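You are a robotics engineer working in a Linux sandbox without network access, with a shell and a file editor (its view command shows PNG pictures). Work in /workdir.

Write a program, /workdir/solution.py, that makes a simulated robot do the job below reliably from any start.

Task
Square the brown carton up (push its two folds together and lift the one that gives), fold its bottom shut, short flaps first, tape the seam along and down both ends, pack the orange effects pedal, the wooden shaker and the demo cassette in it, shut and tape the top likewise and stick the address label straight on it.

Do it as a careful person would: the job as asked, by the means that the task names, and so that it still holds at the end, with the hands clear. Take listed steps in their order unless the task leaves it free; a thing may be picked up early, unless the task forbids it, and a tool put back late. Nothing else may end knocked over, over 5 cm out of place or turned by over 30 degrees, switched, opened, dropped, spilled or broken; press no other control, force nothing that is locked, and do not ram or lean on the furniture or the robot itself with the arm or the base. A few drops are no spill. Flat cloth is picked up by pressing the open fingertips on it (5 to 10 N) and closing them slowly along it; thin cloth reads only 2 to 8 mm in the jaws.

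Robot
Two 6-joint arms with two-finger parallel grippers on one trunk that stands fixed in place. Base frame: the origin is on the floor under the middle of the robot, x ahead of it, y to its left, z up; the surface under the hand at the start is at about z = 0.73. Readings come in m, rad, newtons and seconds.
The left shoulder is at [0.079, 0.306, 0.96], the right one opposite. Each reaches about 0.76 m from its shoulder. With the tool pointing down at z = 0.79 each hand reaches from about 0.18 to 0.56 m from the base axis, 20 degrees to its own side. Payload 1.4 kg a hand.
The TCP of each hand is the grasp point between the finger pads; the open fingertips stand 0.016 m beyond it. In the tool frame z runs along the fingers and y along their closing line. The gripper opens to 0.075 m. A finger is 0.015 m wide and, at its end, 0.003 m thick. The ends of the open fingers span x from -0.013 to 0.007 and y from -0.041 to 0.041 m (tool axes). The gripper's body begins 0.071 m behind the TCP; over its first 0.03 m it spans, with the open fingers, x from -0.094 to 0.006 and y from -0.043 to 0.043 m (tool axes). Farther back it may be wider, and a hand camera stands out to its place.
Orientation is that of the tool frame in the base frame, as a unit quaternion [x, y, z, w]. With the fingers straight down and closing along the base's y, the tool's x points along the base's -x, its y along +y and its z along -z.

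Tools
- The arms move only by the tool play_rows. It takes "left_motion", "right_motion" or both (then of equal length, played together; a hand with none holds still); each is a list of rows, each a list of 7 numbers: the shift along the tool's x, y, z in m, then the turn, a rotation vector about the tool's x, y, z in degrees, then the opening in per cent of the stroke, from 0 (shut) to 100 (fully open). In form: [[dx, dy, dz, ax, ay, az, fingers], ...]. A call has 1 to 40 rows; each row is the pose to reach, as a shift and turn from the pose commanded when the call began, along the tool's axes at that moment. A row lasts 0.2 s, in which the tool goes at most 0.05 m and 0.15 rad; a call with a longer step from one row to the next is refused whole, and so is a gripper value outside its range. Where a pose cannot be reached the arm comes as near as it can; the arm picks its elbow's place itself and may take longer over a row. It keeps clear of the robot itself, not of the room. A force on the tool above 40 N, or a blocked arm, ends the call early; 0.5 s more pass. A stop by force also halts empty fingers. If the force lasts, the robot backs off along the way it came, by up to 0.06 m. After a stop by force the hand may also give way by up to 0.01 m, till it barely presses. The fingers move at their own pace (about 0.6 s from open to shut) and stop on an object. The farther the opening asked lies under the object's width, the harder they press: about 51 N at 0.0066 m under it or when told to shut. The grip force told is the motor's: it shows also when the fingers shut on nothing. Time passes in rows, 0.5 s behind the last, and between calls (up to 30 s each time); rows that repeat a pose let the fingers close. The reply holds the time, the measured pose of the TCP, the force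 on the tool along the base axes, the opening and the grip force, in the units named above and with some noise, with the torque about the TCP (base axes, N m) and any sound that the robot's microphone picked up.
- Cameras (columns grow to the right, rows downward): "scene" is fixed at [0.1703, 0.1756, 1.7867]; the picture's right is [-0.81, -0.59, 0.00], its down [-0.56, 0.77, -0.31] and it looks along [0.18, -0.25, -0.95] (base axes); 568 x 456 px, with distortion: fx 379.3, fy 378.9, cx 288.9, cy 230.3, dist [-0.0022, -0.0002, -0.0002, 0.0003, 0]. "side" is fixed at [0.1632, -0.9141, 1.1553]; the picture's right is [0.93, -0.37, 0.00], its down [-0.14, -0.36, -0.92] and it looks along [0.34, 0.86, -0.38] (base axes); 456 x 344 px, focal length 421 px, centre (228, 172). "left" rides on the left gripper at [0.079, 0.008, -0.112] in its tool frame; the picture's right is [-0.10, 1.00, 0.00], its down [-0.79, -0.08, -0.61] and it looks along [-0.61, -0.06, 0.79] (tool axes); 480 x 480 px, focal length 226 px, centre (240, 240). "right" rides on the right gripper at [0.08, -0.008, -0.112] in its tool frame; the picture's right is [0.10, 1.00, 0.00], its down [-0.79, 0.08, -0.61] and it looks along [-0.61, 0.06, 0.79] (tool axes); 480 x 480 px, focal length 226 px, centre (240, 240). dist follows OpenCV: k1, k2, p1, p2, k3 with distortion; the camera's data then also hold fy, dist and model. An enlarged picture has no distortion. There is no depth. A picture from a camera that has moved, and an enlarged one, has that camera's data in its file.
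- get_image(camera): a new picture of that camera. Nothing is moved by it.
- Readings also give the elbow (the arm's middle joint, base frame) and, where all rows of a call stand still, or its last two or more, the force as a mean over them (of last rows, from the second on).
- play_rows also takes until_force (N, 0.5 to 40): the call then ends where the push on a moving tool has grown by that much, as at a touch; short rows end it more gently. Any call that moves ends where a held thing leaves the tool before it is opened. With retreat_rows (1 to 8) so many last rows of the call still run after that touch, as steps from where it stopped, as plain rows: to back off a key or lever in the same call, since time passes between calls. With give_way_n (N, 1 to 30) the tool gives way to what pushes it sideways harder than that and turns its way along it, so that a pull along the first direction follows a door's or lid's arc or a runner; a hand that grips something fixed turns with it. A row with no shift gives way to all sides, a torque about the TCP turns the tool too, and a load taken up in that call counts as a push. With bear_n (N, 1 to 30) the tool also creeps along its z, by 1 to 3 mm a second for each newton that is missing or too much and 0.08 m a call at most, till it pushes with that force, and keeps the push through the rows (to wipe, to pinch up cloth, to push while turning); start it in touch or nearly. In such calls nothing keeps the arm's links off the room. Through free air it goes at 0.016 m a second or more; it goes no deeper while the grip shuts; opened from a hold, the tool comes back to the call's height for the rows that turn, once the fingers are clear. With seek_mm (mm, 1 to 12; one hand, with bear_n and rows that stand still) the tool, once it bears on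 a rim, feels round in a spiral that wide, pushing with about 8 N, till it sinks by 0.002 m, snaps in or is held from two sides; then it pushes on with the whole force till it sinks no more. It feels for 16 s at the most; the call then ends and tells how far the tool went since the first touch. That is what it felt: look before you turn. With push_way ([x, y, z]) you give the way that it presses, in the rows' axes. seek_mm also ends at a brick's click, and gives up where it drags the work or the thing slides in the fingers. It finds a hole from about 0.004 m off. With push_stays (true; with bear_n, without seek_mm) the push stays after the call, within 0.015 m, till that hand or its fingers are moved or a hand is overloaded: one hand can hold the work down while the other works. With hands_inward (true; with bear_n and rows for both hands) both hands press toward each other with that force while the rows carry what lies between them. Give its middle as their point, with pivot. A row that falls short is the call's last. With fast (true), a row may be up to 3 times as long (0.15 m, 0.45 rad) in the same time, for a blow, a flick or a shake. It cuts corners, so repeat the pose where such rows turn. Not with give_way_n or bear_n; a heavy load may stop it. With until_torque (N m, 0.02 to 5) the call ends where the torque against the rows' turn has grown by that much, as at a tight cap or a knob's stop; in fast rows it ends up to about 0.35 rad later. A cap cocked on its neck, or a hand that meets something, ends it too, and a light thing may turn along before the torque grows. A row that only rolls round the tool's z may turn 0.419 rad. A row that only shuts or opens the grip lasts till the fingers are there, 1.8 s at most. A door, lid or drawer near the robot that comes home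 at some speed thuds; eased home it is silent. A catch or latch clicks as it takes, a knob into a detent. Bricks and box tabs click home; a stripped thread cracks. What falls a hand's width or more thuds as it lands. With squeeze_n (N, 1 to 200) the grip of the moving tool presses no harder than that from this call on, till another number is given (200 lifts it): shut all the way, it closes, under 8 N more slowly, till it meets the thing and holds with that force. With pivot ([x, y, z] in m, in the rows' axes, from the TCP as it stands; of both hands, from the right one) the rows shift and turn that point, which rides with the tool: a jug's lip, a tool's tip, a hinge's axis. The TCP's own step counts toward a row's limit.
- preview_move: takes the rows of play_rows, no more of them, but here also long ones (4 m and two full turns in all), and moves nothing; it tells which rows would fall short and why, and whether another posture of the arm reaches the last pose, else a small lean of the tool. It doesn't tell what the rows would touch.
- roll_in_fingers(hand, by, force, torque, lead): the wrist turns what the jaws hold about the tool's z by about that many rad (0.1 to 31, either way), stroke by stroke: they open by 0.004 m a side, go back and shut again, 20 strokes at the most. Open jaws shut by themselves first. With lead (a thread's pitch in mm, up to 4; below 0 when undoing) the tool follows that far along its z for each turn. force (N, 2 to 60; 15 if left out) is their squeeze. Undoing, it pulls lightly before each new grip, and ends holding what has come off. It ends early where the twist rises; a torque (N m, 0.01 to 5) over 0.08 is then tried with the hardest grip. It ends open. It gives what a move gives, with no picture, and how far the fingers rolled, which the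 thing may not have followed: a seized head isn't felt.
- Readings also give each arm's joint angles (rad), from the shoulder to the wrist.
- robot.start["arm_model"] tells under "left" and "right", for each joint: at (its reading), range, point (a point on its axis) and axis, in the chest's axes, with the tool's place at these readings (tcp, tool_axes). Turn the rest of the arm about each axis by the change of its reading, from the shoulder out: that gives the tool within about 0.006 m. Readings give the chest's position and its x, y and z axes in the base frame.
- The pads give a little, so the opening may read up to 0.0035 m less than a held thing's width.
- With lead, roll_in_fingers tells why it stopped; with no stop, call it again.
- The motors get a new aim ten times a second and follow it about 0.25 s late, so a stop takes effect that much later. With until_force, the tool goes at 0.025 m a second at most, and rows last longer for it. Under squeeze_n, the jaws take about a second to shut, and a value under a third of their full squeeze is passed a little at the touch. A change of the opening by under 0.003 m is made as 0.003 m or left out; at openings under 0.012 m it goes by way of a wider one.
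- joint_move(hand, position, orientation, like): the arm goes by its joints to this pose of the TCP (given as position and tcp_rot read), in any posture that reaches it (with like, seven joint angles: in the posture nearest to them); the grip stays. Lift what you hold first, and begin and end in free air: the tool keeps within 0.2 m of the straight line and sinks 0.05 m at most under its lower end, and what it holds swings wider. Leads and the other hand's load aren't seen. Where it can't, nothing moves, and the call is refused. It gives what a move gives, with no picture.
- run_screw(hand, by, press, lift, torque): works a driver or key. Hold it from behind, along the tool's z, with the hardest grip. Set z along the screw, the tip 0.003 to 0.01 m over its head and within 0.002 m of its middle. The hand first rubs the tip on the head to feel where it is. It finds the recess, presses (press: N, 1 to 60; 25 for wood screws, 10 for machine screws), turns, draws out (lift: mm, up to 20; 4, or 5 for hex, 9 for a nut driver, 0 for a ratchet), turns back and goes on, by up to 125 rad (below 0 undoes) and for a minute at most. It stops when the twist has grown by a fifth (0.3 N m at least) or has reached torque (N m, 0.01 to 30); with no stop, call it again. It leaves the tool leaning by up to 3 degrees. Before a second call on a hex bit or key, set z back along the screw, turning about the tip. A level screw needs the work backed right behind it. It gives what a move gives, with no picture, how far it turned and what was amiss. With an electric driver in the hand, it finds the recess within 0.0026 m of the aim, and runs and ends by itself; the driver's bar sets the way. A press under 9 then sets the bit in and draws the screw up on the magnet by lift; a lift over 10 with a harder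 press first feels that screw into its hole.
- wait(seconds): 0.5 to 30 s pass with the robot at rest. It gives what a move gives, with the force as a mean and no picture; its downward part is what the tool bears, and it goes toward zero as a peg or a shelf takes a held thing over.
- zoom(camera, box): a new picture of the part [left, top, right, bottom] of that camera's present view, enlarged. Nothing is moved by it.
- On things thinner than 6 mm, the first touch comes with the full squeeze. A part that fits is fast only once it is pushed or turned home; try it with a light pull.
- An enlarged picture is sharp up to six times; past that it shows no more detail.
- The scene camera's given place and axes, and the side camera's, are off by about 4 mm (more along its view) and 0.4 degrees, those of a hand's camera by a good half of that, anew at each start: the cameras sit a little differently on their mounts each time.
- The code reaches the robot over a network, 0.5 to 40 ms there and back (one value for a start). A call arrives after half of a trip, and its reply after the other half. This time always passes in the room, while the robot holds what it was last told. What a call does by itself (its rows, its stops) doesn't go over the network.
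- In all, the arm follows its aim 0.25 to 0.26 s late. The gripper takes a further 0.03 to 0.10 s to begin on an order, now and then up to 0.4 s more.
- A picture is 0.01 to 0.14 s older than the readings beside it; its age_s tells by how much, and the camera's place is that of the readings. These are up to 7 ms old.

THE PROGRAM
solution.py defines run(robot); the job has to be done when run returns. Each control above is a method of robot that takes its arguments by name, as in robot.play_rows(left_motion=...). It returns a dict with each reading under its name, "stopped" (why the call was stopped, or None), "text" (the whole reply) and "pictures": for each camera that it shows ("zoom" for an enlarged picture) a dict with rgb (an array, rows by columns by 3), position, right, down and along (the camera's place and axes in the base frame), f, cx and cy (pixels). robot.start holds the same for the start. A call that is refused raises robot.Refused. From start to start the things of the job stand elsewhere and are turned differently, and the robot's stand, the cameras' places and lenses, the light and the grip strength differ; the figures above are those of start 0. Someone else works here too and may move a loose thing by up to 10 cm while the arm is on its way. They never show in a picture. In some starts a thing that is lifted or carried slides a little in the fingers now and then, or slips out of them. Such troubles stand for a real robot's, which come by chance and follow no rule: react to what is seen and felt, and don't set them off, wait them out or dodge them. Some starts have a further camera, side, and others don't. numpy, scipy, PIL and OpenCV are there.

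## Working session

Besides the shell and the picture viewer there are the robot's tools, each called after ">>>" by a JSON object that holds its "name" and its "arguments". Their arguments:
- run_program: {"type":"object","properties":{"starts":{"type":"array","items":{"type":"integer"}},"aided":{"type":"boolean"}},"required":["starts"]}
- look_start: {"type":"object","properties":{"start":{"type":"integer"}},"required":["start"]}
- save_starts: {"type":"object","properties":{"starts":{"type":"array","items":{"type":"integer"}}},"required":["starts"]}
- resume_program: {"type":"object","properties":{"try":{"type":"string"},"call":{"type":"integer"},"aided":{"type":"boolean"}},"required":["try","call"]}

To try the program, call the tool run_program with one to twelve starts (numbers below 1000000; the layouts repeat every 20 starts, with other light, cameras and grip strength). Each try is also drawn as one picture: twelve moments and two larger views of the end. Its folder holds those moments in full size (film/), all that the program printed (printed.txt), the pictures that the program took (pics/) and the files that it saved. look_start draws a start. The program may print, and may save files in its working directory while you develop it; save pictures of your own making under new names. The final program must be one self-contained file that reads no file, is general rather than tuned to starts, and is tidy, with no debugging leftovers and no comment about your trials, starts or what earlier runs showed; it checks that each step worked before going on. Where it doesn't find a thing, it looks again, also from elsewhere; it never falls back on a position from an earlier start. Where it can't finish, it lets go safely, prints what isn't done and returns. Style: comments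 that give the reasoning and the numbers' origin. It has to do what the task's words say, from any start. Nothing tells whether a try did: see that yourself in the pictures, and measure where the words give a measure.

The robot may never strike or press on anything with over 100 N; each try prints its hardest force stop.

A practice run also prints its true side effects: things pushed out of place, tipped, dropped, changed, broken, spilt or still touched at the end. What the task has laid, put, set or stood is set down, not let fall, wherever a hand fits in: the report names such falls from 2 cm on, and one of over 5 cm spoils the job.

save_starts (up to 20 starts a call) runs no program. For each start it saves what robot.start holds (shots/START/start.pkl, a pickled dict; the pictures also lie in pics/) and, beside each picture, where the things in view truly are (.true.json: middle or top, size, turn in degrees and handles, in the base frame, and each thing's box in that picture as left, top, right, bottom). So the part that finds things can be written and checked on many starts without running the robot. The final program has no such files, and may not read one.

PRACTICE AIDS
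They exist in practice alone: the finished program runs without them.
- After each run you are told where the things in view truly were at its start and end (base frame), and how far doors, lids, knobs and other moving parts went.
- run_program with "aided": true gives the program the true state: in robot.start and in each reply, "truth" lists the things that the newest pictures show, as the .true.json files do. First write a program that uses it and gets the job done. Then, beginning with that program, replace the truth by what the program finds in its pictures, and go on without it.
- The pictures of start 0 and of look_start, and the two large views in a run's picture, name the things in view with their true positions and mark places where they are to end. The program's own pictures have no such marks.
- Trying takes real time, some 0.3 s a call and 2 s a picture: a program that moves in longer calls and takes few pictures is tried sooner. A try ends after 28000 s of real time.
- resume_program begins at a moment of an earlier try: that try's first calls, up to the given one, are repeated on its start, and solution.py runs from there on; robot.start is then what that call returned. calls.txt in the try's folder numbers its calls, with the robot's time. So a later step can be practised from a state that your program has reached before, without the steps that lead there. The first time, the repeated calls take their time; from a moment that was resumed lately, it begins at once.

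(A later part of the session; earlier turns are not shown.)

```bash
cd /workdir; cat dev/c_space.py dev/dbg.py dev/stage.py dev/off.py dev/gunlib.py
```

```text
from b_body import *

TIP = 0.016  # the fingertips stand this far beyond the TCP


def tipped(point, R):
    """The TCP pose that puts the fingertips' end at `point`."""
    return Pose(point - TIP * R[..., 2], R)


def by_tip(point, along, camera_side):
    return tipped(point, aim(along, camera_side))


def hand_balls(opening):
    """The gripper as balls (x, y, z, radius) in the tool frame, for an opening in m. The fingertips come first."""
    balls = []
    # A finger is a wedge: flat on the camera's side, widening toward -x, thickening outward.
    for back, width, thick in ((0.003, 0.010, 0.003), (0.012, 0.020, 0.005), (0.024, 0.031, 0.007),
                               (0.038, 0.043, 0.013), (0.052, 0.056, 0.020), (0.066, 0.078, 0.026),
                               (0.082, 0.102, 0.030)):
        r = thick / 2
        balls += [(x, side * (opening / 2 + r), TIP - back, r) for side in (-1, 1)
                  for x in np.linspace(0.007 - r, 0.007 - width + r, 2 if back < 0.02 else 4)]
    balls += [(x, y, -0.088, 0.014) for x in (-0.007, -0.032, -0.057, -0.082) for y in (-0.03, 0.03)]
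    balls += [(x, 0, -0.088, 0.014) for x in (-0.007, -0.044, -0.082)]
    balls += [(-0.08, 0, -0.11, 0.016)] + [(-0.044, 0, z, 0.031) for z in (-0.115, -0.14, -0.166)]
    balls += [(x, 0, -0.127, 0.010) for x in (0.0, 0.02, 0.04, 0.06)] + [(0.085, 0, -0.126, 0.022)]
    return np.array(balls)


def sized(points, radii):
    return np.concatenate([points, np.broadcast_to(np.asarray(radii, float)[..., None], points.shape[:-1] + (1,))], -1)


def placed(balls, pose):
    return sized(pose(balls[:, :3]), balls[:, 3])


def arm_balls(arm, q, carried):
    """Balls in the base frame: first those `carried` in the tool frame, then the arm's links."""
    pose, points, _ = arm.chain(q)
    shoulder, elbow, pitch, yaw = (points[..., i, :] for i in (1, 2, 3, 4))
    wrist = pose(arm.wrist)
    motor = unit(yaw - wrist)  # the wrist yaw motor sits beside the hand, on its axis
    links = [(elbow + (pitch - elbow) * s, 0.045 - 0.008 * s) for s in np.linspace(0, 1, 7)]
    links += [(shoulder + (elbow - shoulder) * s, 0.04) for s in (0.5, 0.75)]
    links += [(wrist + motor * 0.055, 0.036), ((wrist + pitch) / 2 + motor * 0.045, 0.034)]
    links = sized(np.stack([p for p, _ in links], -2), [r for _, r in links])
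    return np.concatenate([placed(carried, pose), links], -2)


class Block:
    """A box that stands for a thing the arms must keep off."""

    def __init__(self, name, frame, size):
        self.name, self.frame, self.half = name, frame, np.array(size, float) / 2

    def distance(self, points):
        d = np.abs((points - self.frame.p) @ self.frame.R) - self.half
        outside = np.maximum(d, 0)
        return np.sqrt(dot(outside, outside)) + np.minimum(d.max(-1), 0)

    def balls(self, radius):
        """The box's shell as balls of this radius, in the parent frame."""
        inner = np.maximum(self.half - 0.8 * radius, 0)
        axes = [np.linspace(-h, h, int(np.ceil(h / radius * 1.2)) + 1) for h in inner]
        grid = np.stack(np.meshgrid(*axes), -1).reshape(-1, 3)
        return sized(self.frame(grid[(np.abs(grid) >= inner - 1e-9).any(-1)]), radius)


class Cloud:
    """Balls as an obstacle: the other arm and what it holds."""

    def __init__(self, name, balls):
        self.name, self.balls = name, balls

    def distance(self, points):
        centres = self.balls[:, :3]
        squares = dot(points, points)[..., None] - 2 * points @ centres.T + dot(centres, centres)
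        return (np.sqrt(np.maximum(squares, 0)) - self.balls[:, 3]).min(-1)


def gaps(balls, obstacles):
    """Each ball's gap to the nearest obstacle, up to 0.1 m."""
    least = np.full(balls.shape[:-1], 0.1)
    flat = balls.reshape(-1, 4)
    low, high = flat[:, :3].min(0), flat[:, :3].max(0)
    for thing in obstacles:
        if thing.distance((low + high) / 2) < np.linalg.norm(high - low) / 2 + 0.1:
            least = np.minimum(least, thing.distance(balls[..., :3]) - balls[..., 3])
    return least


def clearance(balls, obstacles):
    return gaps(balls, obstacles).min(-1)


def orientations(most=70, step=10, rolls=24):
    """A grid of tool axes that lean up to `most` degrees from straight down."""
    leans = [turn(heading(azimuth), lean) for lean in np.arange(0, most + 1, step)
             for azimuth in np.linspace(0, 360, max(1, round(360 * sin(lean) / step)), endpoint=False)]
    upright = aim(-UP, heading(np.arange(rolls) * 360 / rolls))
    return (np.array(leans)[:, None] @ upright).reshape(-1, 3, 3)


def smoothest(options, weight=0.25):
    """One of the (poses, scores) for each station, such that the worst score is high and the turns are small."""
    cost, back = None, []
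    for k, (poses, scores) in enumerate(options):
        own = np.exp(-4 * scores)
        if k:
            before = options[k - 1][0].R.reshape(-1, 9)
            angle = np.arccos(np.clip((poses.R.reshape(-1, 9) @ before.T - 1) / 2, -1, 1))
            total = cost + weight * angle ** 2 * (1 + (angle / 0.6) ** 4)
            back.append(total.argmin(1))
            own = own + total.min(1)
        cost = own
    chosen = [int(cost.argmin())]
    for table in reversed(back):
        chosen.insert(0, int(table[chosen[0]]))
    return [o[0][i] for o, i in zip(options, chosen)], min(o[1][i] for o, i in zip(options, chosen))


def find_way(start, goal, free, low, high, rng):
    """A list of joint angles from start to goal with `free` straight moves between them (two growing trees)."""
    if free(start, goal):
        return [start, goal]
    trees = [([start], [None]), ([goal], [None])]
    for k in range(600):
        (nodes, parents), (others, _) = trees[k % 2], trees[1 - k % 2]
        middle = start + (goal - start) * rng.random()
        target = np.clip(middle + rng.normal(size=6) * vec(0.6, 0.6, 0.6, 0.6, 0.5, 0.6) * (0.5 + k / 200), low, high)
        near = int(np.linalg.norm(np.array(nodes) - target, axis=1).argmin())
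        step = target - nodes[near]
        new = nodes[near] + step * min(1, 0.6 / np.linalg.norm(step))
        if not free(nodes[near], new):
            continue
        nodes.append(new)
        parents.append(near)
        meet = int(np.linalg.norm(np.array(others) - new, axis=1).argmin())
        if free(new, others[meet]):
            halves = []
            for (points, links), i in zip(trees, (len(nodes) - 1, meet)[::1 - 2 * (k % 2)]):
                halves.append([])
                while i is not None:
                    halves[-1].append(points[i])
                    i = links[i]
            way = halves[0][::-1] + halves[1]
            short = [way[0]]
            while len(way) > 1:
                way = way[next(i for i in range(len(way) - 1, 0, -1) if i == 1 or free(way[0], way[i])):]
                short.append(way[0])
            return short
    return None


class Mover(Body):
    """A body that knows what stands around it and plans its moves."""

    def __init__(self, robot):
        super().__init__(robot)
        self.load = {h: np.zeros((0, 4)) for h in HANDS}  # what each hand holds, as balls in the tool frame
        self.rng = np.random.default_rng(0)
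        x, z = self.arm["left"].base[[0, 2]]
        # The plate that carries the arms, the mast between them and the arms' pedestals.
        self.trunk = [Block("plate", Pose((x - 0.045, 0, z - 0.07)), (0.23, 0.76, 0.03)),
                      Block("mast", Pose((x - 0.09, 0, z + 0.4)), (0.12, 0.12, 0.9))]
        self.trunk += [Block("pedestal", Pose(self.arm[h].base - 0.02 * UP), (0.08, 0.08, 0.12)) for h in HANDS]

    def carried(self, hand, opening=None):
        opening = self.grip[hand] * 0.00075 if opening is None else opening
        return np.vstack([hand_balls(opening), self.load[hand]])

    def other(self, hand, pose=None):
        """The other arm as an obstacle, where it is or at `pose`."""
        h = HANDS[hand == "left"]
        q = self.joints(h) if pose is None else self.arm[h].solve(pose)[0]
        return Cloud(h + " arm", arm_balls(self.arm[h], q, self.carried(h))[20:])

    def ease(self, hand, poses, far, near=(), opening=None):
        """How well poses suit the arm: 1 with 0.35 rad to every joint's stop and 3 cm of room, 0 at the limit.

        What the fingers work on is `near`: to that, the gap need only grow with the distance from their tips.
        """
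        q, margin = self.arm[hand].solve(poses)
        balls = arm_balls(self.arm[hand], q, self.carried(hand, opening))
        room = clearance(balls, list(far) + self.trunk) / 0.03
        back = np.linalg.norm(balls[..., 8:, :3] - poses(0, 0, TIP)[..., None, :], axis=-1)
        close = (gaps(balls[..., 8:, :], near) / np.minimum(0.3 * back, 0.025)).min(-1)
        return np.minimum(np.minimum(room, close), margin / 0.35)

    def options(self, hand, poses, far, near=(), opening=None, liking=0.0):
        """The reachable ones of these poses and their scores, for `smoothest`."""
        reach = self.arm[hand].solve(poses)[1]
        keep = reach >= min(0.05, np.sort(reach)[-min(8, len(reach))])
        return poses[keep], np.minimum(self.ease(hand, poses[keep], far, near, opening), 1.2) + (liking + 0 * reach)[keep]

    def travel(self, hand, goal, obstacles, speed=0.24):
        """Take a hand to a pose through free air, 3 cm clear of everything where its ends allow that."""
        arm, carried = self.arm[hand], self.carried(hand, max(self.width(hand), self.grip[hand] * 0.00075))
        obstacles = list(obstacles) + self.trunk + [self.other(hand)]
        (start, _), (end, margin) = arm.solve(self.cmd[hand]), arm.solve(goal)
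        if margin < -0.02:
            raise Failed(f"the {hand} arm does not reach its goal")
        ends = np.array([start, end])
        tight = clearance(arm_balls(arm, ends, carried), obstacles)

        def between(a, b, step):
            return np.linspace(a, b, int(np.abs(b - a).max() / step) + 2)

        for wanted in (0.03, 0.015):
            def free(a, b):
                q = between(a, b, 0.05)
                away = np.abs(q[:, None] - ends).max(-1)
                need = np.minimum((tight - 0.003 + 0.06 * away).min(-1), wanted)
                return (clearance(arm_balls(arm, q, carried), obstacles) >= need).all()

            way = find_way(start, end, free, arm.low + 0.05, arm.high - 0.05, self.rng)
            if way:
                break
        else:
            raise Failed(f"no free way for the {hand} arm")
        fine = arm.chain(np.vstack([between(a, b, 0.01)[1:] for a, b in zip(way, way[1:])]))[0]
        poses = [self.cmd[hand]]
        for k in range(1, len(fine.p)):
            far, angle = poses[-1].gap(fine[k])
            if far > 0.2 * speed or angle > 0.14:
                poses.append(fine[k - 1])
        if self.move({hand: poses[1:] + [goal]}, speed=0.25, spin=42):
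            raise Failed(f"the {hand} arm met something on its way")
import pickle, os, json
from b_body import *
from PIL import Image
np.set_printoptions(precision=4,suppress=True,linewidth=200)
_log=None
def log(*a):
    global _log
    if _log is None: _log=open('log.txt','a')
    print(*a,file=_log); _log.flush()
def save(name,rgb): Image.fromarray(np.ascontiguousarray(rgb)).save(name if name.endswith('.png') else name+'.png')
def st(b,h,tag=''):
    P=b.pose(h); e=P.p-b.cmd[h].p
    log(f"[{b.robot._n} t={b.state['t']:.0f}] {tag} {h}: p",np.round(P.p,4),'lag',np.round(e*1000,1),'rot',np.round(rotvec(P.R@b.cmd[h].R.T)/DEG,1),'F',b.force(h),'w',b.width(h),'q',np.round(b.joints(h),2), b.state.get('stopped') or '')
def look(b,cam,X,s):
    v=b.pictures[cam]; u=v.pixel(X); h=s*v.f[0]/v.pose.inv()(X)[2]
    H,W=v.rgb.shape[:2]
    try: return b.zoom(cam,np.clip([u[0]-h,u[1]-h,u[0]+h,u[1]+h],0,[W,H,W,H]))
    except b.robot.Refused as e: log('zoom refused',e)
def handlook(b,cam,X,s):
    b.pictures[cam]=View(dict(rgb=np.zeros((480,480,3),np.uint8),position=(0,0,0),right=(1,0,0),down=(0,1,0),along=(0,0,1),f=226,cx=240,cy=240))
    sg=1 if cam=='left' else -1
    Rm=Rotation.from_matrix(np.column_stack([[-0.1*sg,1,0],[-0.79,-0.08*sg,-0.61],[-0.61,-0.06*sg,0.79]])).as_matrix()
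    b.pictures[cam].pose=b.pose(cam)*Pose([0.08,0.008*sg,-0.112],Rm)
    return look(b,cam,X,s)
def truth(b,word):
    return [t for t in b.state.get('truth') or [] if word in t['name']]
def angles(b,tag=''):
    log(tag,' '.join(f"{t['name'].replace('brown carton ','').replace(' flap','')}={t['now']:.0f}" for t in b.state.get('truth') or [] if 'now' in t))
from c_space import *
import glob as _g
def things(n):
    T={}
    for f in _g.glob(f'/workdir/shots/{n%20}/pics/*.true.json'):
        for t in json.load(open(f))['things']: T[t['name']]=t
    return T
def blocks_of(n,gun=None):
    T=things(n); B=[]
    for k,t in T.items():
        if 'size' in t and 'centre' in t and 'carton' not in k and 'label' not in k and 'gun' not in k:
            B.append(Block(k,Pose(t['centre'],turn(UP,t['yaw'])),t['size']))
    t=T['address label']; F=Pose(t['centre'],turn(UP,t['yaw']))
    B.append(Block('feeder',Pose(F(0,0.026,-0.038),F.R),(0.12,0.118,0.075))); B.append(Block('label',F,(0.076,0.114,0.004)))
    B.append(Block('plate',Pose((0.015,0,0.89)),(0.23,0.76,0.03)))
    if gun is not None:
        B+= [Block('roll',Pose(gun(0.036,0.009,0),gun.R),(0.108,0.108,0.058)),Block('handle',Pose(gun(-0.088,-0.017,0),gun.R),(0.13,0.024,0.032)),Block('head',Pose(gun(0.125,-0.035,0),gun.R),(0.06,0.06,0.058))]
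    return B
def check(b,h,P,B,opening=0,tag=''):
    q,m=b.arm[h].solve(P); s=arm_balls(b.arm[h],q,b.carried(h,opening))
    c=[(clearance(s,[k]),k.name) for k in B]
    low=(s[8:,2]-s[8:,3]); 
    return f'{tag} {h} margin {m:.2f} q {np.round(q,2)} clear {min(c)[0]*1000:.0f} {min(c)[1]}'
_call=Body.call
_rec=[]
def _spy(self,name,**a):
    r=_call(self,name,**a)
    if r.get('stopped'): log(f"  !! call {self.robot._n}:",r['stopped'][:110])
    if 'sound' in r.get('text','') or 'microphone' in r.get('text',''): log('  !! heard:',[l for l in r['text'].split('\n') if 'sound' in l or 'microphone' in l])
    return r
Body.call=_spy
def rec(b,h):
    _rec.append((h,b.cmd[h],b.pose(h),b.joints(h),b.force(h),np.array(b.state[h+'_ft_torque']))); pickle.dump(_rec,open('rec.pkl','wb'))
def rate(b,h,P,B,opening=0):
    q,m=b.arm[h].solve(P); s=arm_balls(b.arm[h],q,hand_balls(opening))
    return m,clearance(s,B)
def land(b,h,f,z0=0.0,deep=0.012):
    """f(z) -> pose; returns the read height at which the tip rests"""
    z=z0-deep
    for k in range(4):
        b.move({h:f(z)},speed=0.06)
        if b.force(h)[2]>3: break
        z-=0.008
    return z+(b.pose(h)(0,0,TIP)-f(z)(0,0,TIP))[2]
def carton(b,tag='',X=None,cam='scene',s=0.22):
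    if X is not None: look(b,cam,X,s)
    T=b.state.get('truth') or []
    c=[t for t in T if t['name']=='brown carton']
    sh=lambda n:''.join(w[0] for w in n.split()[2:])
    A={sh(t['name']):t['now'] for t in T if 'now' in t and 'carton' in t['name']}
    th=A.get('lw',A.get('rw',180-A.get('bw',999)))
    log(f'[{b.robot._n}]',tag,f'th={th:.0f}',' '.join(f"{k}={A[k]:.0f}" for k in sorted(A,key=lambda k:k[::-1]) if k[-1]=='f' and abs(A[k])>1.5),*[f"{t['centre']} {t['yaw']:.0f} {t['tilt']}" for t in c],'F',b.force('left'),b.force('right'))
def push(b,h,P,F): return b.arm[h].pushing(P,(np.asarray(F,float),P(0,0,TIP)))
def pick(b,h,points,alongs,B,sides=None,opening=0):
    best=None
    for al in alongs:
        for sd in (sides if sides is not None else [heading(a) for a in range(0,360,15)]):
            r=np.array([rate(b,h,by_tip(p,al,sd),B,opening) for p in points]).min(0)
            s=min(r[0]/0.4,r[1]/0.04)+0.1*r[0]
            if best is None or s>best[0]: best=(s,al,sd,r)
    log('pick',h,np.round(unit(best[1]),2),round(bearing(best[2])),np.round(best[3],3))
    if best[3][0]<0.02: raise Failed('no pose')
    return lambda p: by_tip(p,best[1],best[2])

def resumed(robot,n):
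    """Body for a resumed run: the start data come from the saved start."""
    S=pickle.load(open(f'/workdir/shots/{n%20}/start.pkl','rb')) if 'arm_model' not in robot.start else None
    if S is not None:
        d=dict(S); d.update({k:v for k,v in robot.start.items() if k!='pictures'}); robot.start=d
    return Body(robot)
from dbg import *
import types, glob as _glob
MAKE=[Mover]
def which(robot):
    for n in range(20):
        S=pickle.load(open(f'/workdir/shots/{n}/start.pkl','rb'))
        if np.abs(np.array(S['left_position'])-robot.start['left_position']).max()<0.002 and np.abs(np.array(S['right_position'])-robot.start['right_position']).max()<0.002: return n
def key(state): return '%.2f_%.4f_%.4f'%(state['t'],sum(state['left_position']),sum(state['right_position']))
def stages(robot,steps):
    if robot.start['t']>0:
        num=lambda k: np.array([float(x) for x in k.split('_')])
        far=lambda f: np.abs((num(os.path.basename(f)[:-4])-num(key(robot.start)))*(1,300,300)).sum()
        f=min(_glob.glob('/workdir/ck/*.pkl'),key=far); log('resume',f,key(robot.start))
        o,S,done,off=pickle.load(open(f,'rb'))
        b=MAKE[0](types.SimpleNamespace(start=pickle.load(open(f'/workdir/shots/{S.n}/start.pkl','rb')))); b.__dict__.update(o.__dict__); b.robot=robot
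    else:
        b=MAKE[0](robot); S=types.SimpleNamespace(n=which(robot)); done=None; off=0
    names=[s.__name__ for s in steps]
    for s in steps[names.index(done)+1 if done else 0:]:
        try: s(b,S)
        except Exception:
            import traceback; log(traceback.format_exc()[-700:]); return
        b.wait(0.5); n=off+robot._n-1; b.robot=None
        pickle.dump((b,S,s.__name__,n),open(f'/workdir/ck/{key(b.state)}.pkl','wb')); b.robot=robot
        log(f'MARK {s.__name__} call {n} t={b.state["t"]:.0f}')
import sys; sys.path.insert(0,'/workdir/dev')
from dbg import *
import glob
def load(path):
    d=json.load(open(path[:-4]+'.json')); d['rgb']=np.array(Image.open(path).convert('RGB')); return View(d)
def ortho(v,F,xr,yr,res=0.0005,grid=0.01):
    xs=np.arange(xr[0],xr[1],res); ys=np.arange(yr[1],yr[0],-res)
    X,Y=np.meshgrid(xs,ys); P=F(np.stack([X,Y,0*X],-1)); u=v.pixel(P).astype(np.float32)
    im=cv2.remap(v.rgb,u[...,0],u[...,1],cv2.INTER_CUBIC)
    if grid:
        o=im.copy()
        for x in np.arange(np.ceil(xr[0]/grid),xr[1]/grid):
            c=int(round((x*grid-xr[0])/res)); cv2.line(o,(c,0),(c,len(ys)),(255,255,0) if x%5==0 else (255,255,255),1)
            if x%5==0: cv2.putText(im,f'{x*grid*1000:.0f}',(c+2,12),0,0.4,(255,255,0));cv2.putText(o,f'{x*grid*1000:.0f}',(c+2,12),0,0.4,(255,255,0))
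        for y in np.arange(np.ceil(yr[0]/grid),yr[1]/grid):
            c=int(round((yr[1]-y*grid)/res)); cv2.line(o,(0,c),(len(xs),c),(255,255,0) if y%5==0 else (255,255,255),1)
            if y%5==0: cv2.putText(im,f'{y*grid*1000:.0f}',(2,c-2),0,0.4,(255,255,0));cv2.putText(o,f'{y*grid*1000:.0f}',(2,c-2),0,0.4,(255,255,0))
        im=cv2.addWeighted(im,0.8,o,0.2,0)
    return im
class Fake:
    def __init__(s,n): s.start=pickle.load(open(f'/workdir/shots/{n}/start.pkl','rb'))
def things(n):
    T={}
    for f in glob.glob(f'/workdir/shots/{n}/pics/*.true.json'):
        for t in json.load(open(f))['things']: T[t['name']]=t
    return T
from dbg import *
ROLLER=vec(0.1415,-0.05,0)
def grip(gx,gam,flip=True,deep=0.0):
    z=vec(np.sin(gam*DEG),0,-np.cos(gam*DEG))
    return Pose(vec(gx,-0.017,0)+z*deep,aim(z,vec(1 if flip else -1,0,0)))
def gun(roller,t,psi):
    x=-(UP*np.cos(psi*DEG)+t*np.sin(psi*DEG)); z=np.cross(UP,t); R=np.column_stack([x,np.cross(z,x),z])
    return Pose(roller-R@ROLLER,R)
def jpath(b,h,P,n=6):
    q0=b.arm[h].solve(b.cmd[h])[0]; q1=b.arm[h].solve(P)[0]
    return [b.arm[h].chain(q0+(q1-q0)*s)[0] for s in np.linspace(0,1,n+1)[1:-1]]+[P]
```

```bash
cd /workdir; for f in x_e x_f x_h x_i x_j x_l; do echo "#### $f"; cat dev/$f.py; done
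```

```text
#### x_e
from stage import *
C=Pose([0.375,-0.185,0.73],turn(UP,-90)); u,v,_=C.R.T
B=blocks_of(9,Pose([0.424,-0.571,0.759],turn(UP,10)))
V=-0.04
def L(x,z): return by_tip(C(x,V,z),u*1.0-UP+v*0.35,-v)
def R(x,z,k=0): return by_tip(C(x,V,z),-u*(1.0-0.3*k)-UP+v*(0.6+0.05*k),-v)
def arc(a,dz=0,du=0): return R(0.105+du+0.15*np.cos(a*DEG),dz+0.15*np.sin(a*DEG),min(a/60,1))
M=C(0.05,0,0.08)
def square(b,S):
    b.jump('left',L(-0.122,0.08)); b.jump('right',R(0.275,0.08))
    b.move({'left':[0,L(-0.122,0.02)],'right':[6/0.75,R(0.275,0.025)]},hold=4)
    zl=S.zl=land(b,'left',lambda z:L(-0.122,z),0.003); zr=S.zr=land(b,'right',lambda z:R(0.275,z),0.004); log(zl,zr,b.width('right'))
    go=lambda F,P,dn,a=0,du=0: b.move({'left':push(b,'left',L(-0.108+du,zl),1.0*F*u-UP*(2+0.1*F)),'right':push(b,'right',P,-F*(u*np.cos(a*DEG*0.42)+UP*np.sin(a*DEG*0.42))-UP*dn)},speed=0.04,spin=15,hold=2)
    go(5,R(0.258,zr),2); go(10,R(0.258,zr),1)
    for F in (10,13,16,19,22):
        go(F,R(0.258,zr+0.008),-0.5)
        carton(b,f'lift {F}',M,'side')
        if [t['now'] for t in truth(b,'t wall')][0]>4: break
    else: raise Failed('shut')
    for a,F,du in ((8,16,0),(15,16,0),(25,13,0),(40,9,0),(60,6,0),(80,4.5,0),(95,4,0)):
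        go(F,arc(a,zr-0.003,du),0,a,du)
        carton(b,f'arc {a}',M,'side'); log('    tip',np.round(C.inv()(b.pose('right')(0,0,TIP)),4),np.round(C.inv()(b.pose('left')(0,0,TIP)),4),'lag',[round(b.pose(h).gap(b.cmd[h])[0],3) for h in HANDS])
def over(b,S):
    def hold(a,dn,F=1.5): b.move({'right':push(b,'right',arc(a,S.zr-0.003,0),-F*u-dn*UP)},speed=0.04,hold=2)
    hold(102,7,1); carton(b,'down',M,'side')
    b.move({'left':[L(-0.125,0.02),L(-0.25,0.17),L(-0.3,0.25)]}); carton(b,'left away',M,'side')
    for a in (115,125,135):
        hold(a,5,0.5); carton(b,f'arc {a}',M,'side')
    for a,dn in ((120,1),(105,0),(90,0)):
        hold(a,dn,0); carton(b,f'back {a}',M,'side')
    b.move({'right':b.cmd['right'].moved(0.05*u+0.05*UP)},speed=0.04); carton(b,f'free',M,'side'); b.wait(10); carton(b,f'free',M,'side')
def lean(n,s0,down,fwd):
    """tool axes: perpendicular to the wall (inward normal n) with spin s0 about u, then leant"""
    R0=turn(u,s0)@aim(n,UP); a=unit(n+np.tan(fwd*DEG)*v-np.tan(down*DEG)*UP); ax=np.cross(n,a)
    return turn(ax,np.degrees(np.arcsin(np.linalg.norm(ax))))@R0
def tipped(p,R): return Pose(p-TIP*R[:,2],R)
def choose(b,h,way):
    """way: (point, spin, down)"""
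    n=u if h=='left' else -u; best=None
    for s0 in range(0,360,10):
        for fwd in (-30,-15,0,15,30,45):
            r=np.array([rate(b,h,tipped(p,lean(n,s0+s,d,fwd)),B) for p,s,d in way]).min(0); sc=min(r[0]/0.4,r[1]/0.03)+0.1*r[0]-abs(fwd)/200
            if best is None or sc>best[0]: best=(sc,s0,fwd,r)
    log(h,best); return lambda p,s,d: tipped(p,lean(n,best[1]+s,d,best[2]))
def stand(b,S,dry=False):
    c=C(0.008,-0.005,0.078); off=-0.025*v
    ends={'left':-u,'right':u}
    way=[(c+off,0,35),(c+off+0.13*UP,0,20),(c+0.15*UP,-50,20),(c+0.15*UP,-96,20),(c+0.07*UP,-96,35)]
    f={h:choose(b,h,[(p+ends[h]*0.108,s,d) for p,s,d in way]) for h in HANDS}
    if dry: return
    at=lambda h,k,out=0,up=0: f[h](way[k][0]+ends[h]*(0.108+out)+up*UP,*way[k][1:])
    sq=lambda k,F,w=0.4: b.move({h:push(b,h,at(h,k),-F*ends[h]+w*UP) for h in HANDS},speed=0.06,spin=25,hold=2)
    for h in HANDS: b.jump(h,at(h,0,0.05,0.1))
    b.move({h:[0,at(h,0,0.02)] for h in HANDS},hold=2)
    sq(0,0,0); carton(b,'touch',M,'side'); sq(0,5,0); carton(b,'squeeze',M,'side')
    for dz in (0,0.015,0.03,0.05,0.08):
        b.move({h:push(b,h,at(h,0,0,dz),-5*ends[h]+0.4*UP) for h in HANDS},speed=0.06,hold=2)
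        carton(b,f'up {dz}',M,'side',0.2); log([np.round(C.inv()(b.pose(h)(0,0,TIP)),3) for h in HANDS])
        for h in HANDS: handlook(b,h,b.pose(h)(0,0,TIP),0.06)
    return
    b.move({h:[at(h,4,0.02),at(h,4,0.06,0.1)] for h in HANDS},speed=0.06); carton(b,'free',M+0.05*UP,'side',0.28)
def tilt(b):
    t=[t for t in b.state['truth'] if t['name']=='brown carton']; return t[0] if t else None
def pivot(b,S,dry=False):
    h='right'; U=0.1067+0.135/np.tan(84*DEG); v0=-0.103
    P=lambda V,z,l: by_tip(C(U,V,z),v*np.sin(l*DEG)-UP*np.cos(l*DEG),-v-UP*np.sign(l)*0.01).turned(v,6)
    way=[(v0,0.18,15),(v0,0.128,15),(v0,0.17,15),(v0,0.21,10),(v0,0.245,10),(-0.09,0.262,10),(-0.05,0.265,10),(0.0,0.26,8),(0.04,0.243,8),(0.07,0.228,8)]
    log(np.round([rate(b,h,P(*w),B) for w in way],3).tolist())
    if dry: return
    b.jump(h,P(v0,0.21,15)); b.move({h:[40,P(*way[0]),P(*way[1])]},speed=0.06,hold=2); carton(b,'down',M,'side'); handlook(b,h,b.pose(h).p,0.06)
    b.move({h:[0]},hold=8,squeeze_n=3); carton(b,'shut',M,'side'); log(b.width(h),b.state[h+'_gripper_force']); handlook(b,h,b.pose(h).p,0.06)
    for w in way[2:]:
        b.move({h:P(*w)},speed=0.06); carton(b,f'{w} w={b.width(h)}',M+0.06*UP,'side',0.26)
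    b.move({h:[40,40,40,P(0.07,0.27,12)]},speed=0.06,squeeze_n=200); carton(b,'free',M+0.06*UP,'side',0.26)
def law(b,S):
    h='right'
    def P(a,r=0.062): return by_tip(C(0.016,-0.05-r*np.cos(a*DEG)-0.004*np.sin(a*DEG),0.153-r*np.sin(a*DEG)+0.004*np.cos(a*DEG)),v*(0.15+a/200)-UP,-v)
    b.jump(h,P(-30)); b.move({h:[0,P(-10)]},hold=2)
    for seq in ((3,8,15),(15,25,35),(35,50,65)):
        for a in seq: b.move({h:P(a)},speed=0.04,hold=3); carton(b,f'a {a}',M,'side'); 
        for a in (seq[-1]-12,seq[-1]-25,-10): b.move({h:P(a)},speed=0.04,hold=3); carton(b,f'   back {a}',M,'side')
def boxK(x,y,hd,up):
    """standing carton; hd heading of u; up=+1 upright"""
    X=heading(hd); Z=up*UP
    return Pose((x,y,0.73+0.1267),np.column_stack([X,np.cross(Z,X),Z]))
def stand2(b,S,dry=False):
    h='left'; K0=Pose(C(0.008,0.005,0.078),np.column_stack([u,-UP,v]))
    lam=18
    P=by_tip(C(-0.1067+0.075/np.tan(84*DEG),0.005-0.125+0.018,0.075),v*np.sin(lam*DEG)-UP*np.cos(lam*DEG),v).turned(v,6)
    g=K0.inv()*P; K1=boxK(0.385,-0.16,-62,-1)
    Ka=K0.moved(0.10*UP); Kb=K1.moved(0.05*UP)
    way=[P.moved(-0.04*v+0.12*UP),P.moved(-0.04*v),P]+[K*g for K in [Ka]+[Ka.toward(Kb,s) for s in (0.25,0.5,0.75,1)]+[K1]]+[(K1*g).moved(0.05*UP)]
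    for W in way: log(check(b,h,W,B,0.04))
    if dry: return
    b.jump('right',by_tip(vec(0.35,-0.45,1.0),vec(0.3,0,-1),vec(-1,0,0)))
    b.jump(h,way[0]); b.move({h:[50,way[1],way[2]]},speed=0.08,hold=2); carton(b,'at',M,'side'); handlook(b,h,b.pose(h).p,0.06)
    b.move({h:[0]},hold=5); carton(b,f'shut {b.width(h)}',M,'side'); handlook(b,h,b.pose(h).p,0.06)
    for W in way[3:-1]:
        b.move({h:push(b,h,W,0.8*UP)},speed=0.08,spin=25); carton(b,f'w={b.width(h)}',M+0.06*UP,'side',0.26)
    b.move({h:[50,50,50,way[-1]]},speed=0.06); carton(b,'free',M+0.06*UP,'side',0.26)
    log([t for t in b.state['truth'] if 'carton' in t['name']])
def stand3(b,S,dry=False):
    h='right'; lam=45; a=v*np.sin(lam*DEG)-UP*np.cos(lam*DEG)
    E=C(0.016,0.005-0.125,0.155)           # middle of the upper flap's free edge
    R=aim(a,u); upv=np.cross(u,a); upv*=np.sign(upv[2])
    ins=0.024; gap=ins*np.tan((90-lam)*DEG)
    P=Pose(E+a*(ins-TIP)+upv*gap/2,R)
    # carton frames while it hinges in the fingers: flap edge on the tool axis
    def hand(tau,V,lean):
        z=0.25*np.sin(tau*DEG)+0.155*np.cos(tau*DEG)
        Rr=turn(u,-(lam-lean))@R; return Pose(C(0.016,V,z)+Rr[:,2]*(ins-TIP),Rr)
    way=[P.moved(-0.05*a+0.03*UP),P.moved(-0.05*a),P,hand(10,-0.11,45),hand(20,-0.10,45),hand(32,-0.08,45),hand(45,-0.06,45),hand(60,-0.03,30),hand(75,0.02,15),hand(84,0.05,6),hand(90,0.06,0)]
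    for W in way: log(check(b,h,W,B,0.04))
    if dry: return
    b.jump(h,way[0]); b.move({h:[(gap+0.016)/0.00075,way[1],way[2]]},speed=0.08,hold=2); carton(b,'at',M,'side'); handlook(b,h,b.pose(h).p,0.06)
    b.move({h:[0]},hold=6,squeeze_n=10); carton(b,f'shut {b.width(h)}',M,'side'); handlook(b,h,b.pose(h).p,0.06)
    for k,W in enumerate(way[3:]):
        b.move({h:W},speed=0.08,spin=25,**({'squeeze_n':200} if k==4 else {})); carton(b,f'w={b.width(h)}',M+0.06*UP,'side',0.26)
    b.move({h:[50,50,50,way[-1].moved(0.035*UP).turned(u,8)]},speed=0.06); carton(b,'free',M+0.06*UP,'side',0.26)
def run(robot): stages(robot,[square,over,stand3])
if __name__=='__main__':
    from off import Fake
    b=Body(Fake(9))
    import dbg; log=print; stand3(b,None,True)
#### x_f
from x_e import *
import x_e
HALF=vec(0.1067,0.0767)
GRID=orientations()
def hinge(K,side,rim): 
    s=K.R@side; return K(side[0]*HALF[0],side[1]*HALF[1],rim),s
def flapdir(s,phi): return UP*np.cos(phi*DEG)-s*np.sin(phi*DEG), s*np.cos(phi*DEG)+UP*np.sin(phi*DEG)
def panel(K,side,rim,phi):
    h,s=hinge(K,side,rim); d,n=flapdir(s,phi)
    return Block('flap',Pose(h+d*0.0375,np.column_stack([d,np.cross(n,d),n])),(0.075,0.142 if side[0] else 0.206,0.0033))
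def walls(K,rim):
    return [Block('wall',Pose(K(s*HALF[0],0,rim/2),K.R),(0.0033,0.153,rim)) for s in (1,-1)]+[Block('wall',Pose(K(0,s*HALF[1],rim/2),K.R),(0.213,0.0033,rim)) for s in (1,-1)]
X,Y=vec(1,0,0),vec(0,1,0)
def standing(b):
    T=b.state['truth']; c=[t for t in T if t['name']=='brown carton'][0]
    A={t['name'].split()[2]:t['now'] for t in T if 'now' in t and 'wall' in t['name']}
    th=A.get('left',A.get('right',180-A.get('back',999)))
    uu=heading(c['yaw']); n=np.cross(UP,uu); p=np.array(c['centre']); p[2]=0.73
    return p+0.0767*(n*np.sin(th*DEG)+uu*np.cos(th*DEG)),c['yaw'],th
def onflap(K,side,rim,phi,r,along=0,off=0.004):
    h,s=hinge(K,side,rim); d,n=flapdir(s,phi)
    return h+r*d+off*n+along*np.cross(UP,s),n
def describe(b,h,Ps):
    for P in Ps:
        q,m=b.arm[h].solve(P); log('   ',h,'z',np.round(P.R[:,2],2),'cam',np.round(P.R[:,0],2),'q',np.round(q,2),'m %.2f'%m)
def track(keys,Rs):
    from scipy.spatial.transform import Slerp
    s=Slerp(keys,Rotation.from_matrix([P.R for P in Rs])); return lambda x: s(np.clip(x,keys[0],keys[-1])).as_matrix()
def plan_short(b,K,rim,phis,r,verbose=False):
    out={}
    for h,side in (('left',-X),('right',X)):
        mid=Block('mid',Pose(K(-side*0.19+UP*0.5),K.R),(0.4,1.0,1.0))
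        opts=[b.options(h,tipped(onflap(K,side,rim,phi,r)[0],GRID),B+[mid],walls(K,rim)+[panel(K,y,rim,0) for y in (Y,-Y)]+[panel(K,side,rim,phi)],0) for phi in phis]
        Ps,sc=smoothest(opts); log(h,'score %.2f'%sc)
        if verbose: describe(b,h,Ps)
        out[h]=(side,track(phis,Ps))
    return out
def tube(K,rim): return [Block('tube',Pose(K(0,0,(rim+0.075)/2),K.R),(0.24,0.155,rim+0.075))]
def short(b,S,dry=False):
    if dry: p,yaw,th=vec(0.36,-0.181,0.73),-90,76
    else: look(b,'scene',vec(0.36,-0.18,0.9),0.2); p,yaw,th=standing(b); log(p,yaw,th)
    K=Pose(p,turn(UP,yaw)); rim=0.177; r=0.052
    pl=plan_short(b,K,rim,(0,30,60,90,120,150),r,dry)
    if dry: return
    def at(h,phi,F=0,off=0.004):
        side,Rof=pl[h]; p,n=onflap(K,side,rim,phi,r,off=off); return push(b,h,tipped(p,Rof(phi)),-F*n)
    b.move({h:[0] for h in HANDS})
    for h in ('right','left'): b.travel(h,at(h,0,0,0.045),B+tube(K,rim))
    b.move({h:[at(h,0,0,0.012)] for h in HANDS},hold=2)
    Mx=K(0,0,0.2)
    for phi,F in ((0,1),(15,3),(30,4),(60,5),(90,5)):
        b.move({h:at(h,phi,F) for h in HANDS},speed=0.06,hold=2); carton(b,f'phi {phi}',Mx,'scene',0.16)
    def back(a):
        b.move({h:[at(h,x,0) for x in np.linspace(a,a-75,4)] for h in HANDS},speed=0.06,hold=2); carton(b,f'back',Mx,'side',0.16)
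    back(90)
    for top in (120,150):
        for phi in np.arange(top-45,top+1,15): b.move({h:at(h,phi,5) for h in HANDS},speed=0.06,hold=1)
        carton(b,f'phi {phi}',Mx,'scene',0.16)
        back(top)
    b.move({h:at(h,20,0,0.05) for h in HANDS}); carton(b,f'free',Mx,'scene',0.16)
def run(robot): stages(robot,[square,over,stand3,short])
if __name__=='__main__':
    from off import Fake
    b=Mover(Fake(9)); log=print; short(b,None,True)
#### x_h
from x_f import *
def pc(w): return float(np.clip(w/0.00075,0,100))
class Fold:
    def __init__(s,K,side,rim,flip,fwd,along):
        s.h,s.s=hinge(K,side,rim); s.t=np.cross(UP,s.s); s.h=s.h+along*s.t
        s.R=turn(s.s,fwd)@aim(-UP,flip*s.t); s.K,s.side,s.rim=K,side,rim
    def axes(s,lam): return turn(s.t,-lam)@s.R
    def point(s,phi,r,off=0):
        d,n=flapdir(s.s,phi); return s.h+r*d+off*n
    def outer(s,phi,r,lam,w):
        return tipped(s.point(phi,r,0.0017)-flapdir(s.s,lam)[1]*w/2,s.axes(lam))
    def astride(s,d,z,out=0.002):
        """inner pad d inside the wall's mid-plane, outer pad out outside"""
        return tipped(s.h-s.s*(d-out)/2+z*UP,s.axes(0)),d+out
def keys(f):
    r=0.056
    return [(f.outer(0,0.1,0,0.03),0.03,0),(f.outer(0,r,0,0.003),0.003,0),(f.outer(35,r,35,0.003),0.003,35),(f.outer(60,r,15,0.03),0.03,60),(f.outer(95,r,0,0.03),0.03,95),(*f.astride(0.05,0.06,0.012),45),(*f.astride(0.05,0,0.012),90),(*f.astride(0.02,-0.035),150)]
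def choose_fold(b,K,side,rim,hands,others):
    c=[]
    for h in hands:
        for flip in (1,-1):
            for fwd in range(-30,31,10):
                for along in (-0.04,-0.025,-0.01,0.01,0.025,0.04):
                    f=Fold(K,side,rim,flip,fwd,along)
                    e=[b.ease(h,P,B,others,w) for P,w,phi in keys(f)]
                    c.append((min(e)-abs(along)*2,h,flip,fwd,along,np.round(e,2)))
    c.sort(key=lambda x:-x[0]); log(c[0]); return c[0][1],Fold(K,side,rim,*c[0][2:5])
def fold_short(b,S,side,hands,tops,dry=False,opp=0):
    if dry: p,yaw,th=vec(0.36,-0.181,0.73),-90,90
    else: look(b,'scene',vec(0.36,-0.18,0.9),0.2); p,yaw,th=standing(b); log(p,yaw,th)
    K=Pose(p,turn(UP,yaw)); rim=0.177; r=0.056
    Kf=Pose(K(side*0.1067)-turn(UP,th-90)@K.R@side*0.1067,turn(UP,yaw+th-90))
    h,f=choose_fold(b,Kf,side,rim,hands,[panel(Kf,y,rim,0) for y in (Y,-Y)]+[panel(Kf,-side,rim,opp)])
    if dry: return
    Mx=K(0,0,0.2)
    b.move({h:[pc(0.03)]}); b.travel(h,f.outer(0,0.11,0,0.003),B+tube(K,rim))
    b.move({h:[f.outer(0,r,0,0.003)]},speed=0.08,hold=2); b.move({h:[0]},hold=4); carton(b,f'pinch {b.width(h)}',Mx,'side',0.16)
    for phi in (0,15,35):
        b.move({h:push(b,h,f.outer(phi,r,phi,0.003),-7*UP)},speed=0.05,spin=20,hold=1); carton(b,f'phi {phi}',Mx,'side',0.16)
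    for phi,lam,w in ((40,35,0.012),(50,28,0.02),(62,15,0.028),(78,5,0.03),(95,0,0.03)):
        b.grip[h]=pc(w); b.move({h:push(b,h,f.outer(phi,r,lam,w),-7*UP)},speed=0.05,spin=20,hold=1); carton(b,f'phi {phi}',Mx,'side',0.16)
    b.move({h:[f.outer(70,r,0,0.03),f.outer(45,r,0,0.03),f.outer(20,r,0,0.03).moved(0.03*UP)]},speed=0.06,hold=1); carton(b,f'free',Mx,'side',0.16)
    S.f,S.h,S.K=f,h,K
def squash(b,S,tops):
    f,h,K=S.f,S.h,S.K; Mx=K(0,0,0.2)
    def at(d,z,F=0,out=0.002):
        P,w=f.astride(d,z,out); b.grip[h]=pc(w); b.move({h:push(b,h,P,-F*UP)},speed=0.06,hold=2)
    at(0.048,0.075,0,0.014)
    for top in tops:
        at(0.048,0.03,4,0.014); at(0.048,0,6,0.014); at(0.048,-0.015,6,0.006); carton(b,f'astride',Mx,'side',0.16)
        at(0.035/np.tan((top-90)*DEG),-0.035,3); carton(b,f'top {top} w={b.width(h)}',Mx,'side',0.16)
        at(0.048,-0.03,2,0.006); at(0.048,0.0,0,0.014);at(0.048,0.06,0,0.014); carton(b,f'free',Mx,'side',0.16)
def short1(b,S): fold_short(b,S,X,['right'],())
def squash1(b,S): squash(b,S,(130,145,160))
def run(robot): stages(robot,[square,over,stand3,short1,squash1])
if __name__=='__main__':
    from off import Fake
    b=Mover(Fake(9)); log=print
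    for h in HANDS:
        for sd in (X,-X): fold_short(b,None,sd,[h],(),True)
#### x_i
from x_h import *
def inner(f,tip,lam,w):
    """tip: where the inner finger's pad-side tip goes"""
    return tipped(tip+flapdir(f.s,lam)[1]*w/2,f.axes(lam))
def stroke(f,top,M=0.27,lam0=42):
    """(phi,pose,opening,force,at)"""
    out=[]; d,n=flapdir(f.s,lam0)
    for phi in (0,12,25,40,55):
        e=f.point(phi,0.075,0.0017); F=M*min(phi/12,1)/(0.075*sin(phi+22))+(1 if phi==0 else 0)
        out.append((phi,inner(f,e-0.028*d+0.008*n,lam0,0.062),0.062,-F*(UP*cos(22)+f.s*sin(22)),e))
    for phi,r,lam,g in ((70,0.048,30,14),(85,0.048,15,4),(100,0.048,3,-3)):
        e=f.point(phi,r,0.003); out.append((phi,inner(f,e,lam,0.062),0.062,-M/r*(UP*cos(g)+f.s*sin(g)),e))
    for phi in np.linspace(118,top,4):
        e=f.point(phi,np.interp(phi,[100,165],[0.048,0.038]),0.0017); w=(f.h-e)@f.s+0.002+np.interp(phi,[100,135],[0.012,0])
        out.append((phi,inner(f,e,0,w),w,-(M/0.043*sin(phi)+1)*UP,e))
    return out
def choose2(b,K,side,rim,hands,others,top):
    c=[]
    for h in hands:
        for flip in (1,-1):
            for fwd in range(-30,31,10):
                for along in (-0.04,-0.025,-0.01,0.01,0.025,0.04):
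                    f=Fold(K,side,rim,flip,fwd,along); k=stroke(f,top)
                    e=[b.ease(h,k[i][1],B,others,k[i][2]) for i in (0,4,7,11)]
                    c.append((min(e)-abs(along)*2,h,flip,fwd,along,np.round(e,2)))
    c.sort(key=lambda x:-x[0]); log(c[0]); return c[0][1],Fold(K,side,rim,*c[0][2:5])
def plough(b,S,side,hands,top,dry=False,opp=0):
    if dry: p,yaw,th=vec(0.36,-0.181,0.73),-90,90
    else: look(b,'scene',vec(0.36,-0.18,0.9),0.2); p,yaw,th=standing(b); log(p,yaw,th)
    K=Pose(p,turn(UP,yaw)); rim=0.177
    Kf=Pose(K(side*0.1067)-turn(UP,th-90)@K.R@side*0.1067,turn(UP,yaw+th-90))
    h,f=choose2(b,Kf,side,rim,hands,[panel(K,y,rim,0) for y in (Y,-Y)]+[panel(K,-side,rim,opp)],top)
    if dry: return
    Mx=K(0,0,0.2); k=stroke(f,top)
    b.move({h:[pc(0.062)]}); b.travel(h,k[0][1].moved(0.04*UP+0.01*f.s),B+tube(K,rim))
    for i,(phi,P,w,F,at) in enumerate(k):
        b.grip[h]=pc(w); b.move({h:b.arm[h].pushing(P,(F,at))},speed=0.06,spin=25,hold=1+2*(i==11))
        if i in (0,1,2,4,6,8,9,11): carton(b,f'phi {phi:.0f} w={b.width(h)}',Mx,'side',0.16)
    for phi,P,w,F,at in k[10:6:-1]:
        b.grip[h]=pc(w); b.move({h:P},speed=0.06)
    b.move({h:b.cmd[h].moved(0.1*UP)},speed=0.1); carton(b,'free',Mx,'side',0.16)
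def short1(b,S): plough(b,S,X,['right'],160)
def short2(b,S): plough(b,S,-X,['right'],170,opp=90)
def run(robot): stages(robot,[square,over,stand3,short1,short2])
if __name__=='__main__':
    from off import Fake
    b=Mover(Fake(9)); log=print
    for sd in (X,-X): plough(b,None,sd,['right'],165,True)
#### x_j
from x_i import *
import x_i
EDGES=np.array([(x,y,-0.06) for x in (0.007,-0.055) for y in (-0.018,0.018)])
def plough_options(b,h,K,side,rim,phi,along,near):
    hh,s=hinge(K,side,rim); t=np.cross(UP,s)
    E=EDGES@GRID.swapaxes(1,2); sl=np.degrees(np.arctan2(-E@s,E@UP)); i=sl.argmax(1); k=np.arange(len(GRID))
    e=E[k,i]; sl=sl[k,i]; L=np.hypot(e@s,e@UP); ok=(np.abs(sl-62)<6)&(L>0.045)
    edge=onflap(K,side,rim,phi,0.075,along,0.0017)[0]
    P=tipped(edge-e[ok]/L[ok,None]*0.03,GRID[ok])
    return b.options(h,P,B+[b.other(h)],near,0)
def plan_long(b,K,side,rim,opp,hands=HANDS):
    near=[panel(K,-side,rim,opp),Block('box',Pose(K(0,0,rim/2),K.R),(0.216,0.156,rim))]; c=[]
    for h in hands:
        for along in (-0.05,0,0.05):
            o=[plough_options(b,h,K,side,rim,phi,along,near) for phi in (0,28,55)]
            o+=[b.options(h,tipped(onflap(K,side,rim,phi,0.05,along)[0],GRID),B+[b.other(h)],near+[panel(K,side,rim,phi)],0) for phi in (75,95)]
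            Ps,sc=smoothest(o); c.append((sc-abs(along),h,along,Ps))
    c.sort(key=lambda x:-x[0]); log([(round(x[0],2),x[1],x[2]) for x in c]); describe(b,c[0][1],c[0][3]); return c[0][1:]
def frame(b):
    look(b,'scene',vec(0.37,-0.18,0.9),0.2); p,yaw,th=standing(b); log(p,yaw,th); return Pose(p,turn(UP,yaw+(th-90)/2))
def long(b,S,side,opp):
    K=frame(b); rim=0.178; h,along,Ps=plan_long(b,K,side,rim,opp); s=K.R@side; M=0.39
    b.move({h:[0]}); b.travel(h,Ps[0].moved(0.025*UP+0.02*s),B+tube(K,rim)); Mx=K(0,0,0.2)
    for phi,P,g,r in ((0,Ps[0],22,0.075),(14,Ps[0].toward(Ps[1],0.5),22,0.075),(28,Ps[1],22,0.075),(55,Ps[2],20,0.06),(75,Ps[3],10,0.05),(95,Ps[4],0,0.05)):
        F=M*min(phi/14,1)/(r*sin(phi+g))+(phi==0)
        b.move({h:push(b,h,P,-F*(UP*cos(g)+s*sin(g)))},speed=0.06,spin=25,hold=1); carton(b,f'phi {phi}',Mx,'side',0.16)
    b.move({h:push(b,h,P,-15*UP)},speed=0.06,spin=25,hold=2); carton(b,f'hard',Mx,'side',0.16)
    b.wait(15); carton(b,f'held',Mx,'side',0.16)
    b.move({h:[P,P.moved(0.07*UP+0.02*s)]},speed=0.06); carton(b,'free',Mx,'side',0.16)
    b.travel(h,HOME[h],B+tube(K,rim))
HOME={'left':by_tip(vec(0.33,0.25,0.97),vec(0.4,0,-1),vec(-1,0,0)),'right':by_tip(vec(0.3,-0.45,0.97),vec(0.4,-0.2,-1),vec(-1,0.5,0))}
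def long1(b,S): long(b,S,Y,0)
def long2(b,S): long(b,S,-Y,45)
STEPS=[square,over,stand3,short1,short2,long1,long2]
def run(robot): stages(robot,STEPS)
if __name__=='__main__':
    from off import Fake
    b=Mover(Fake(9)); import x_f; log=x_f.log=print
    K=Pose((0.376,-0.175,0.73),turn(UP,-96)); b.other=lambda h: B[0]
    plan_long(b,K,Y,0.178,0); plan_long(b,K,-Y,0.178,45)
#### x_l
from x_j import *
PHIS=(0,30,60,90)
def rad(phi): return np.interp(phi,[0,60,90],[0.058,0.056,0.048])
def plan_pair(b,K,rim):
    box=Block('box',Pose(K(0,0,rim/2),K.R),(0.216,0.156,rim)); c=[]
    for sg in (1,-1):
        sides={'left':sg*Y,'right':-sg*Y}
        def plan(h,other=None):
            o=[]
            for k,phi in enumerate(PHIS):
                far=B+([b.other(h,other[k])] if other else [])
                o.append(b.options(h,tipped(onflap(K,sides[h],rim,phi,rad(phi))[0],GRID),far,[box]+[panel(K,y,rim,phi) for y in (Y,-Y)],0,liking=0.15*(GRID[:,1,2]*(1 if h=='right' else -1))))
            return smoothest(o)
        L_,sl=plan('left'); R_,sr=plan('right',L_); L_,sl=plan('left',R_)
        c.append((min(sl,sr),sides,{'left':L_,'right':R_})); log(sg,round(sl,2),round(sr,2))
    c.sort(key=lambda x:-x[0])
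    for h in HANDS: describe(b,h,c[0][2][h])
    return c[0][1],{h:track(PHIS,c[0][2][h]) for h in HANDS}
def pair(b,S):
    K=frame(b); rim=0.178; sides,Rof=plan_pair(b,K,rim); Mx=K(0,0,0.2)
    def at(h,phi,F=0,off=0.004):
        p,n=onflap(K,sides[h],rim,phi,rad(phi),off=off); return push(b,h,tipped(p,Rof[h](phi)),-F*n)
    b.move({h:[0] for h in HANDS})
    for h in ('right','left'): b.travel(h,at(h,0,0,0.035),B+tube(K,rim))
    b.move({h:[at(h,0,0,0.012)] for h in HANDS},hold=1)
    F=1
    for phi in (0,12,25,40,55,70,82,92,95):
        b.move({h:at(h,phi,F) for h in HANDS},speed=0.06,hold=2); carton(b,f'phi {phi} F {F:.1f}',Mx,'side',0.16)
        F=np.clip(np.mean([b.force(h)@onflap(K,sides[h],rim,phi,0)[1] for h in HANDS])+1,6,16)
    b.move({h:[at(h,x,0) for x in (75,55,35)]+[at(h,35,0,0.03)] for h in HANDS},speed=0.06); carton(b,'free',Mx,'side',0.16)
    for h in HANDS: b.travel(h,HOME[h],B+tube(K,rim))
STEPS=[square,over,stand3,short1,short2,pair]
def run(robot): stages(robot,STEPS)
if __name__=='__main__':
    from off import Fake
    b=Mover(Fake(9)); import x_f; log=x_f.log=print; b.grip={h:0 for h in HANDS}
    K=Pose((0.376,-0.175,0.73),turn(UP,-96))
    plan_pair(b,K,0.178)
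```

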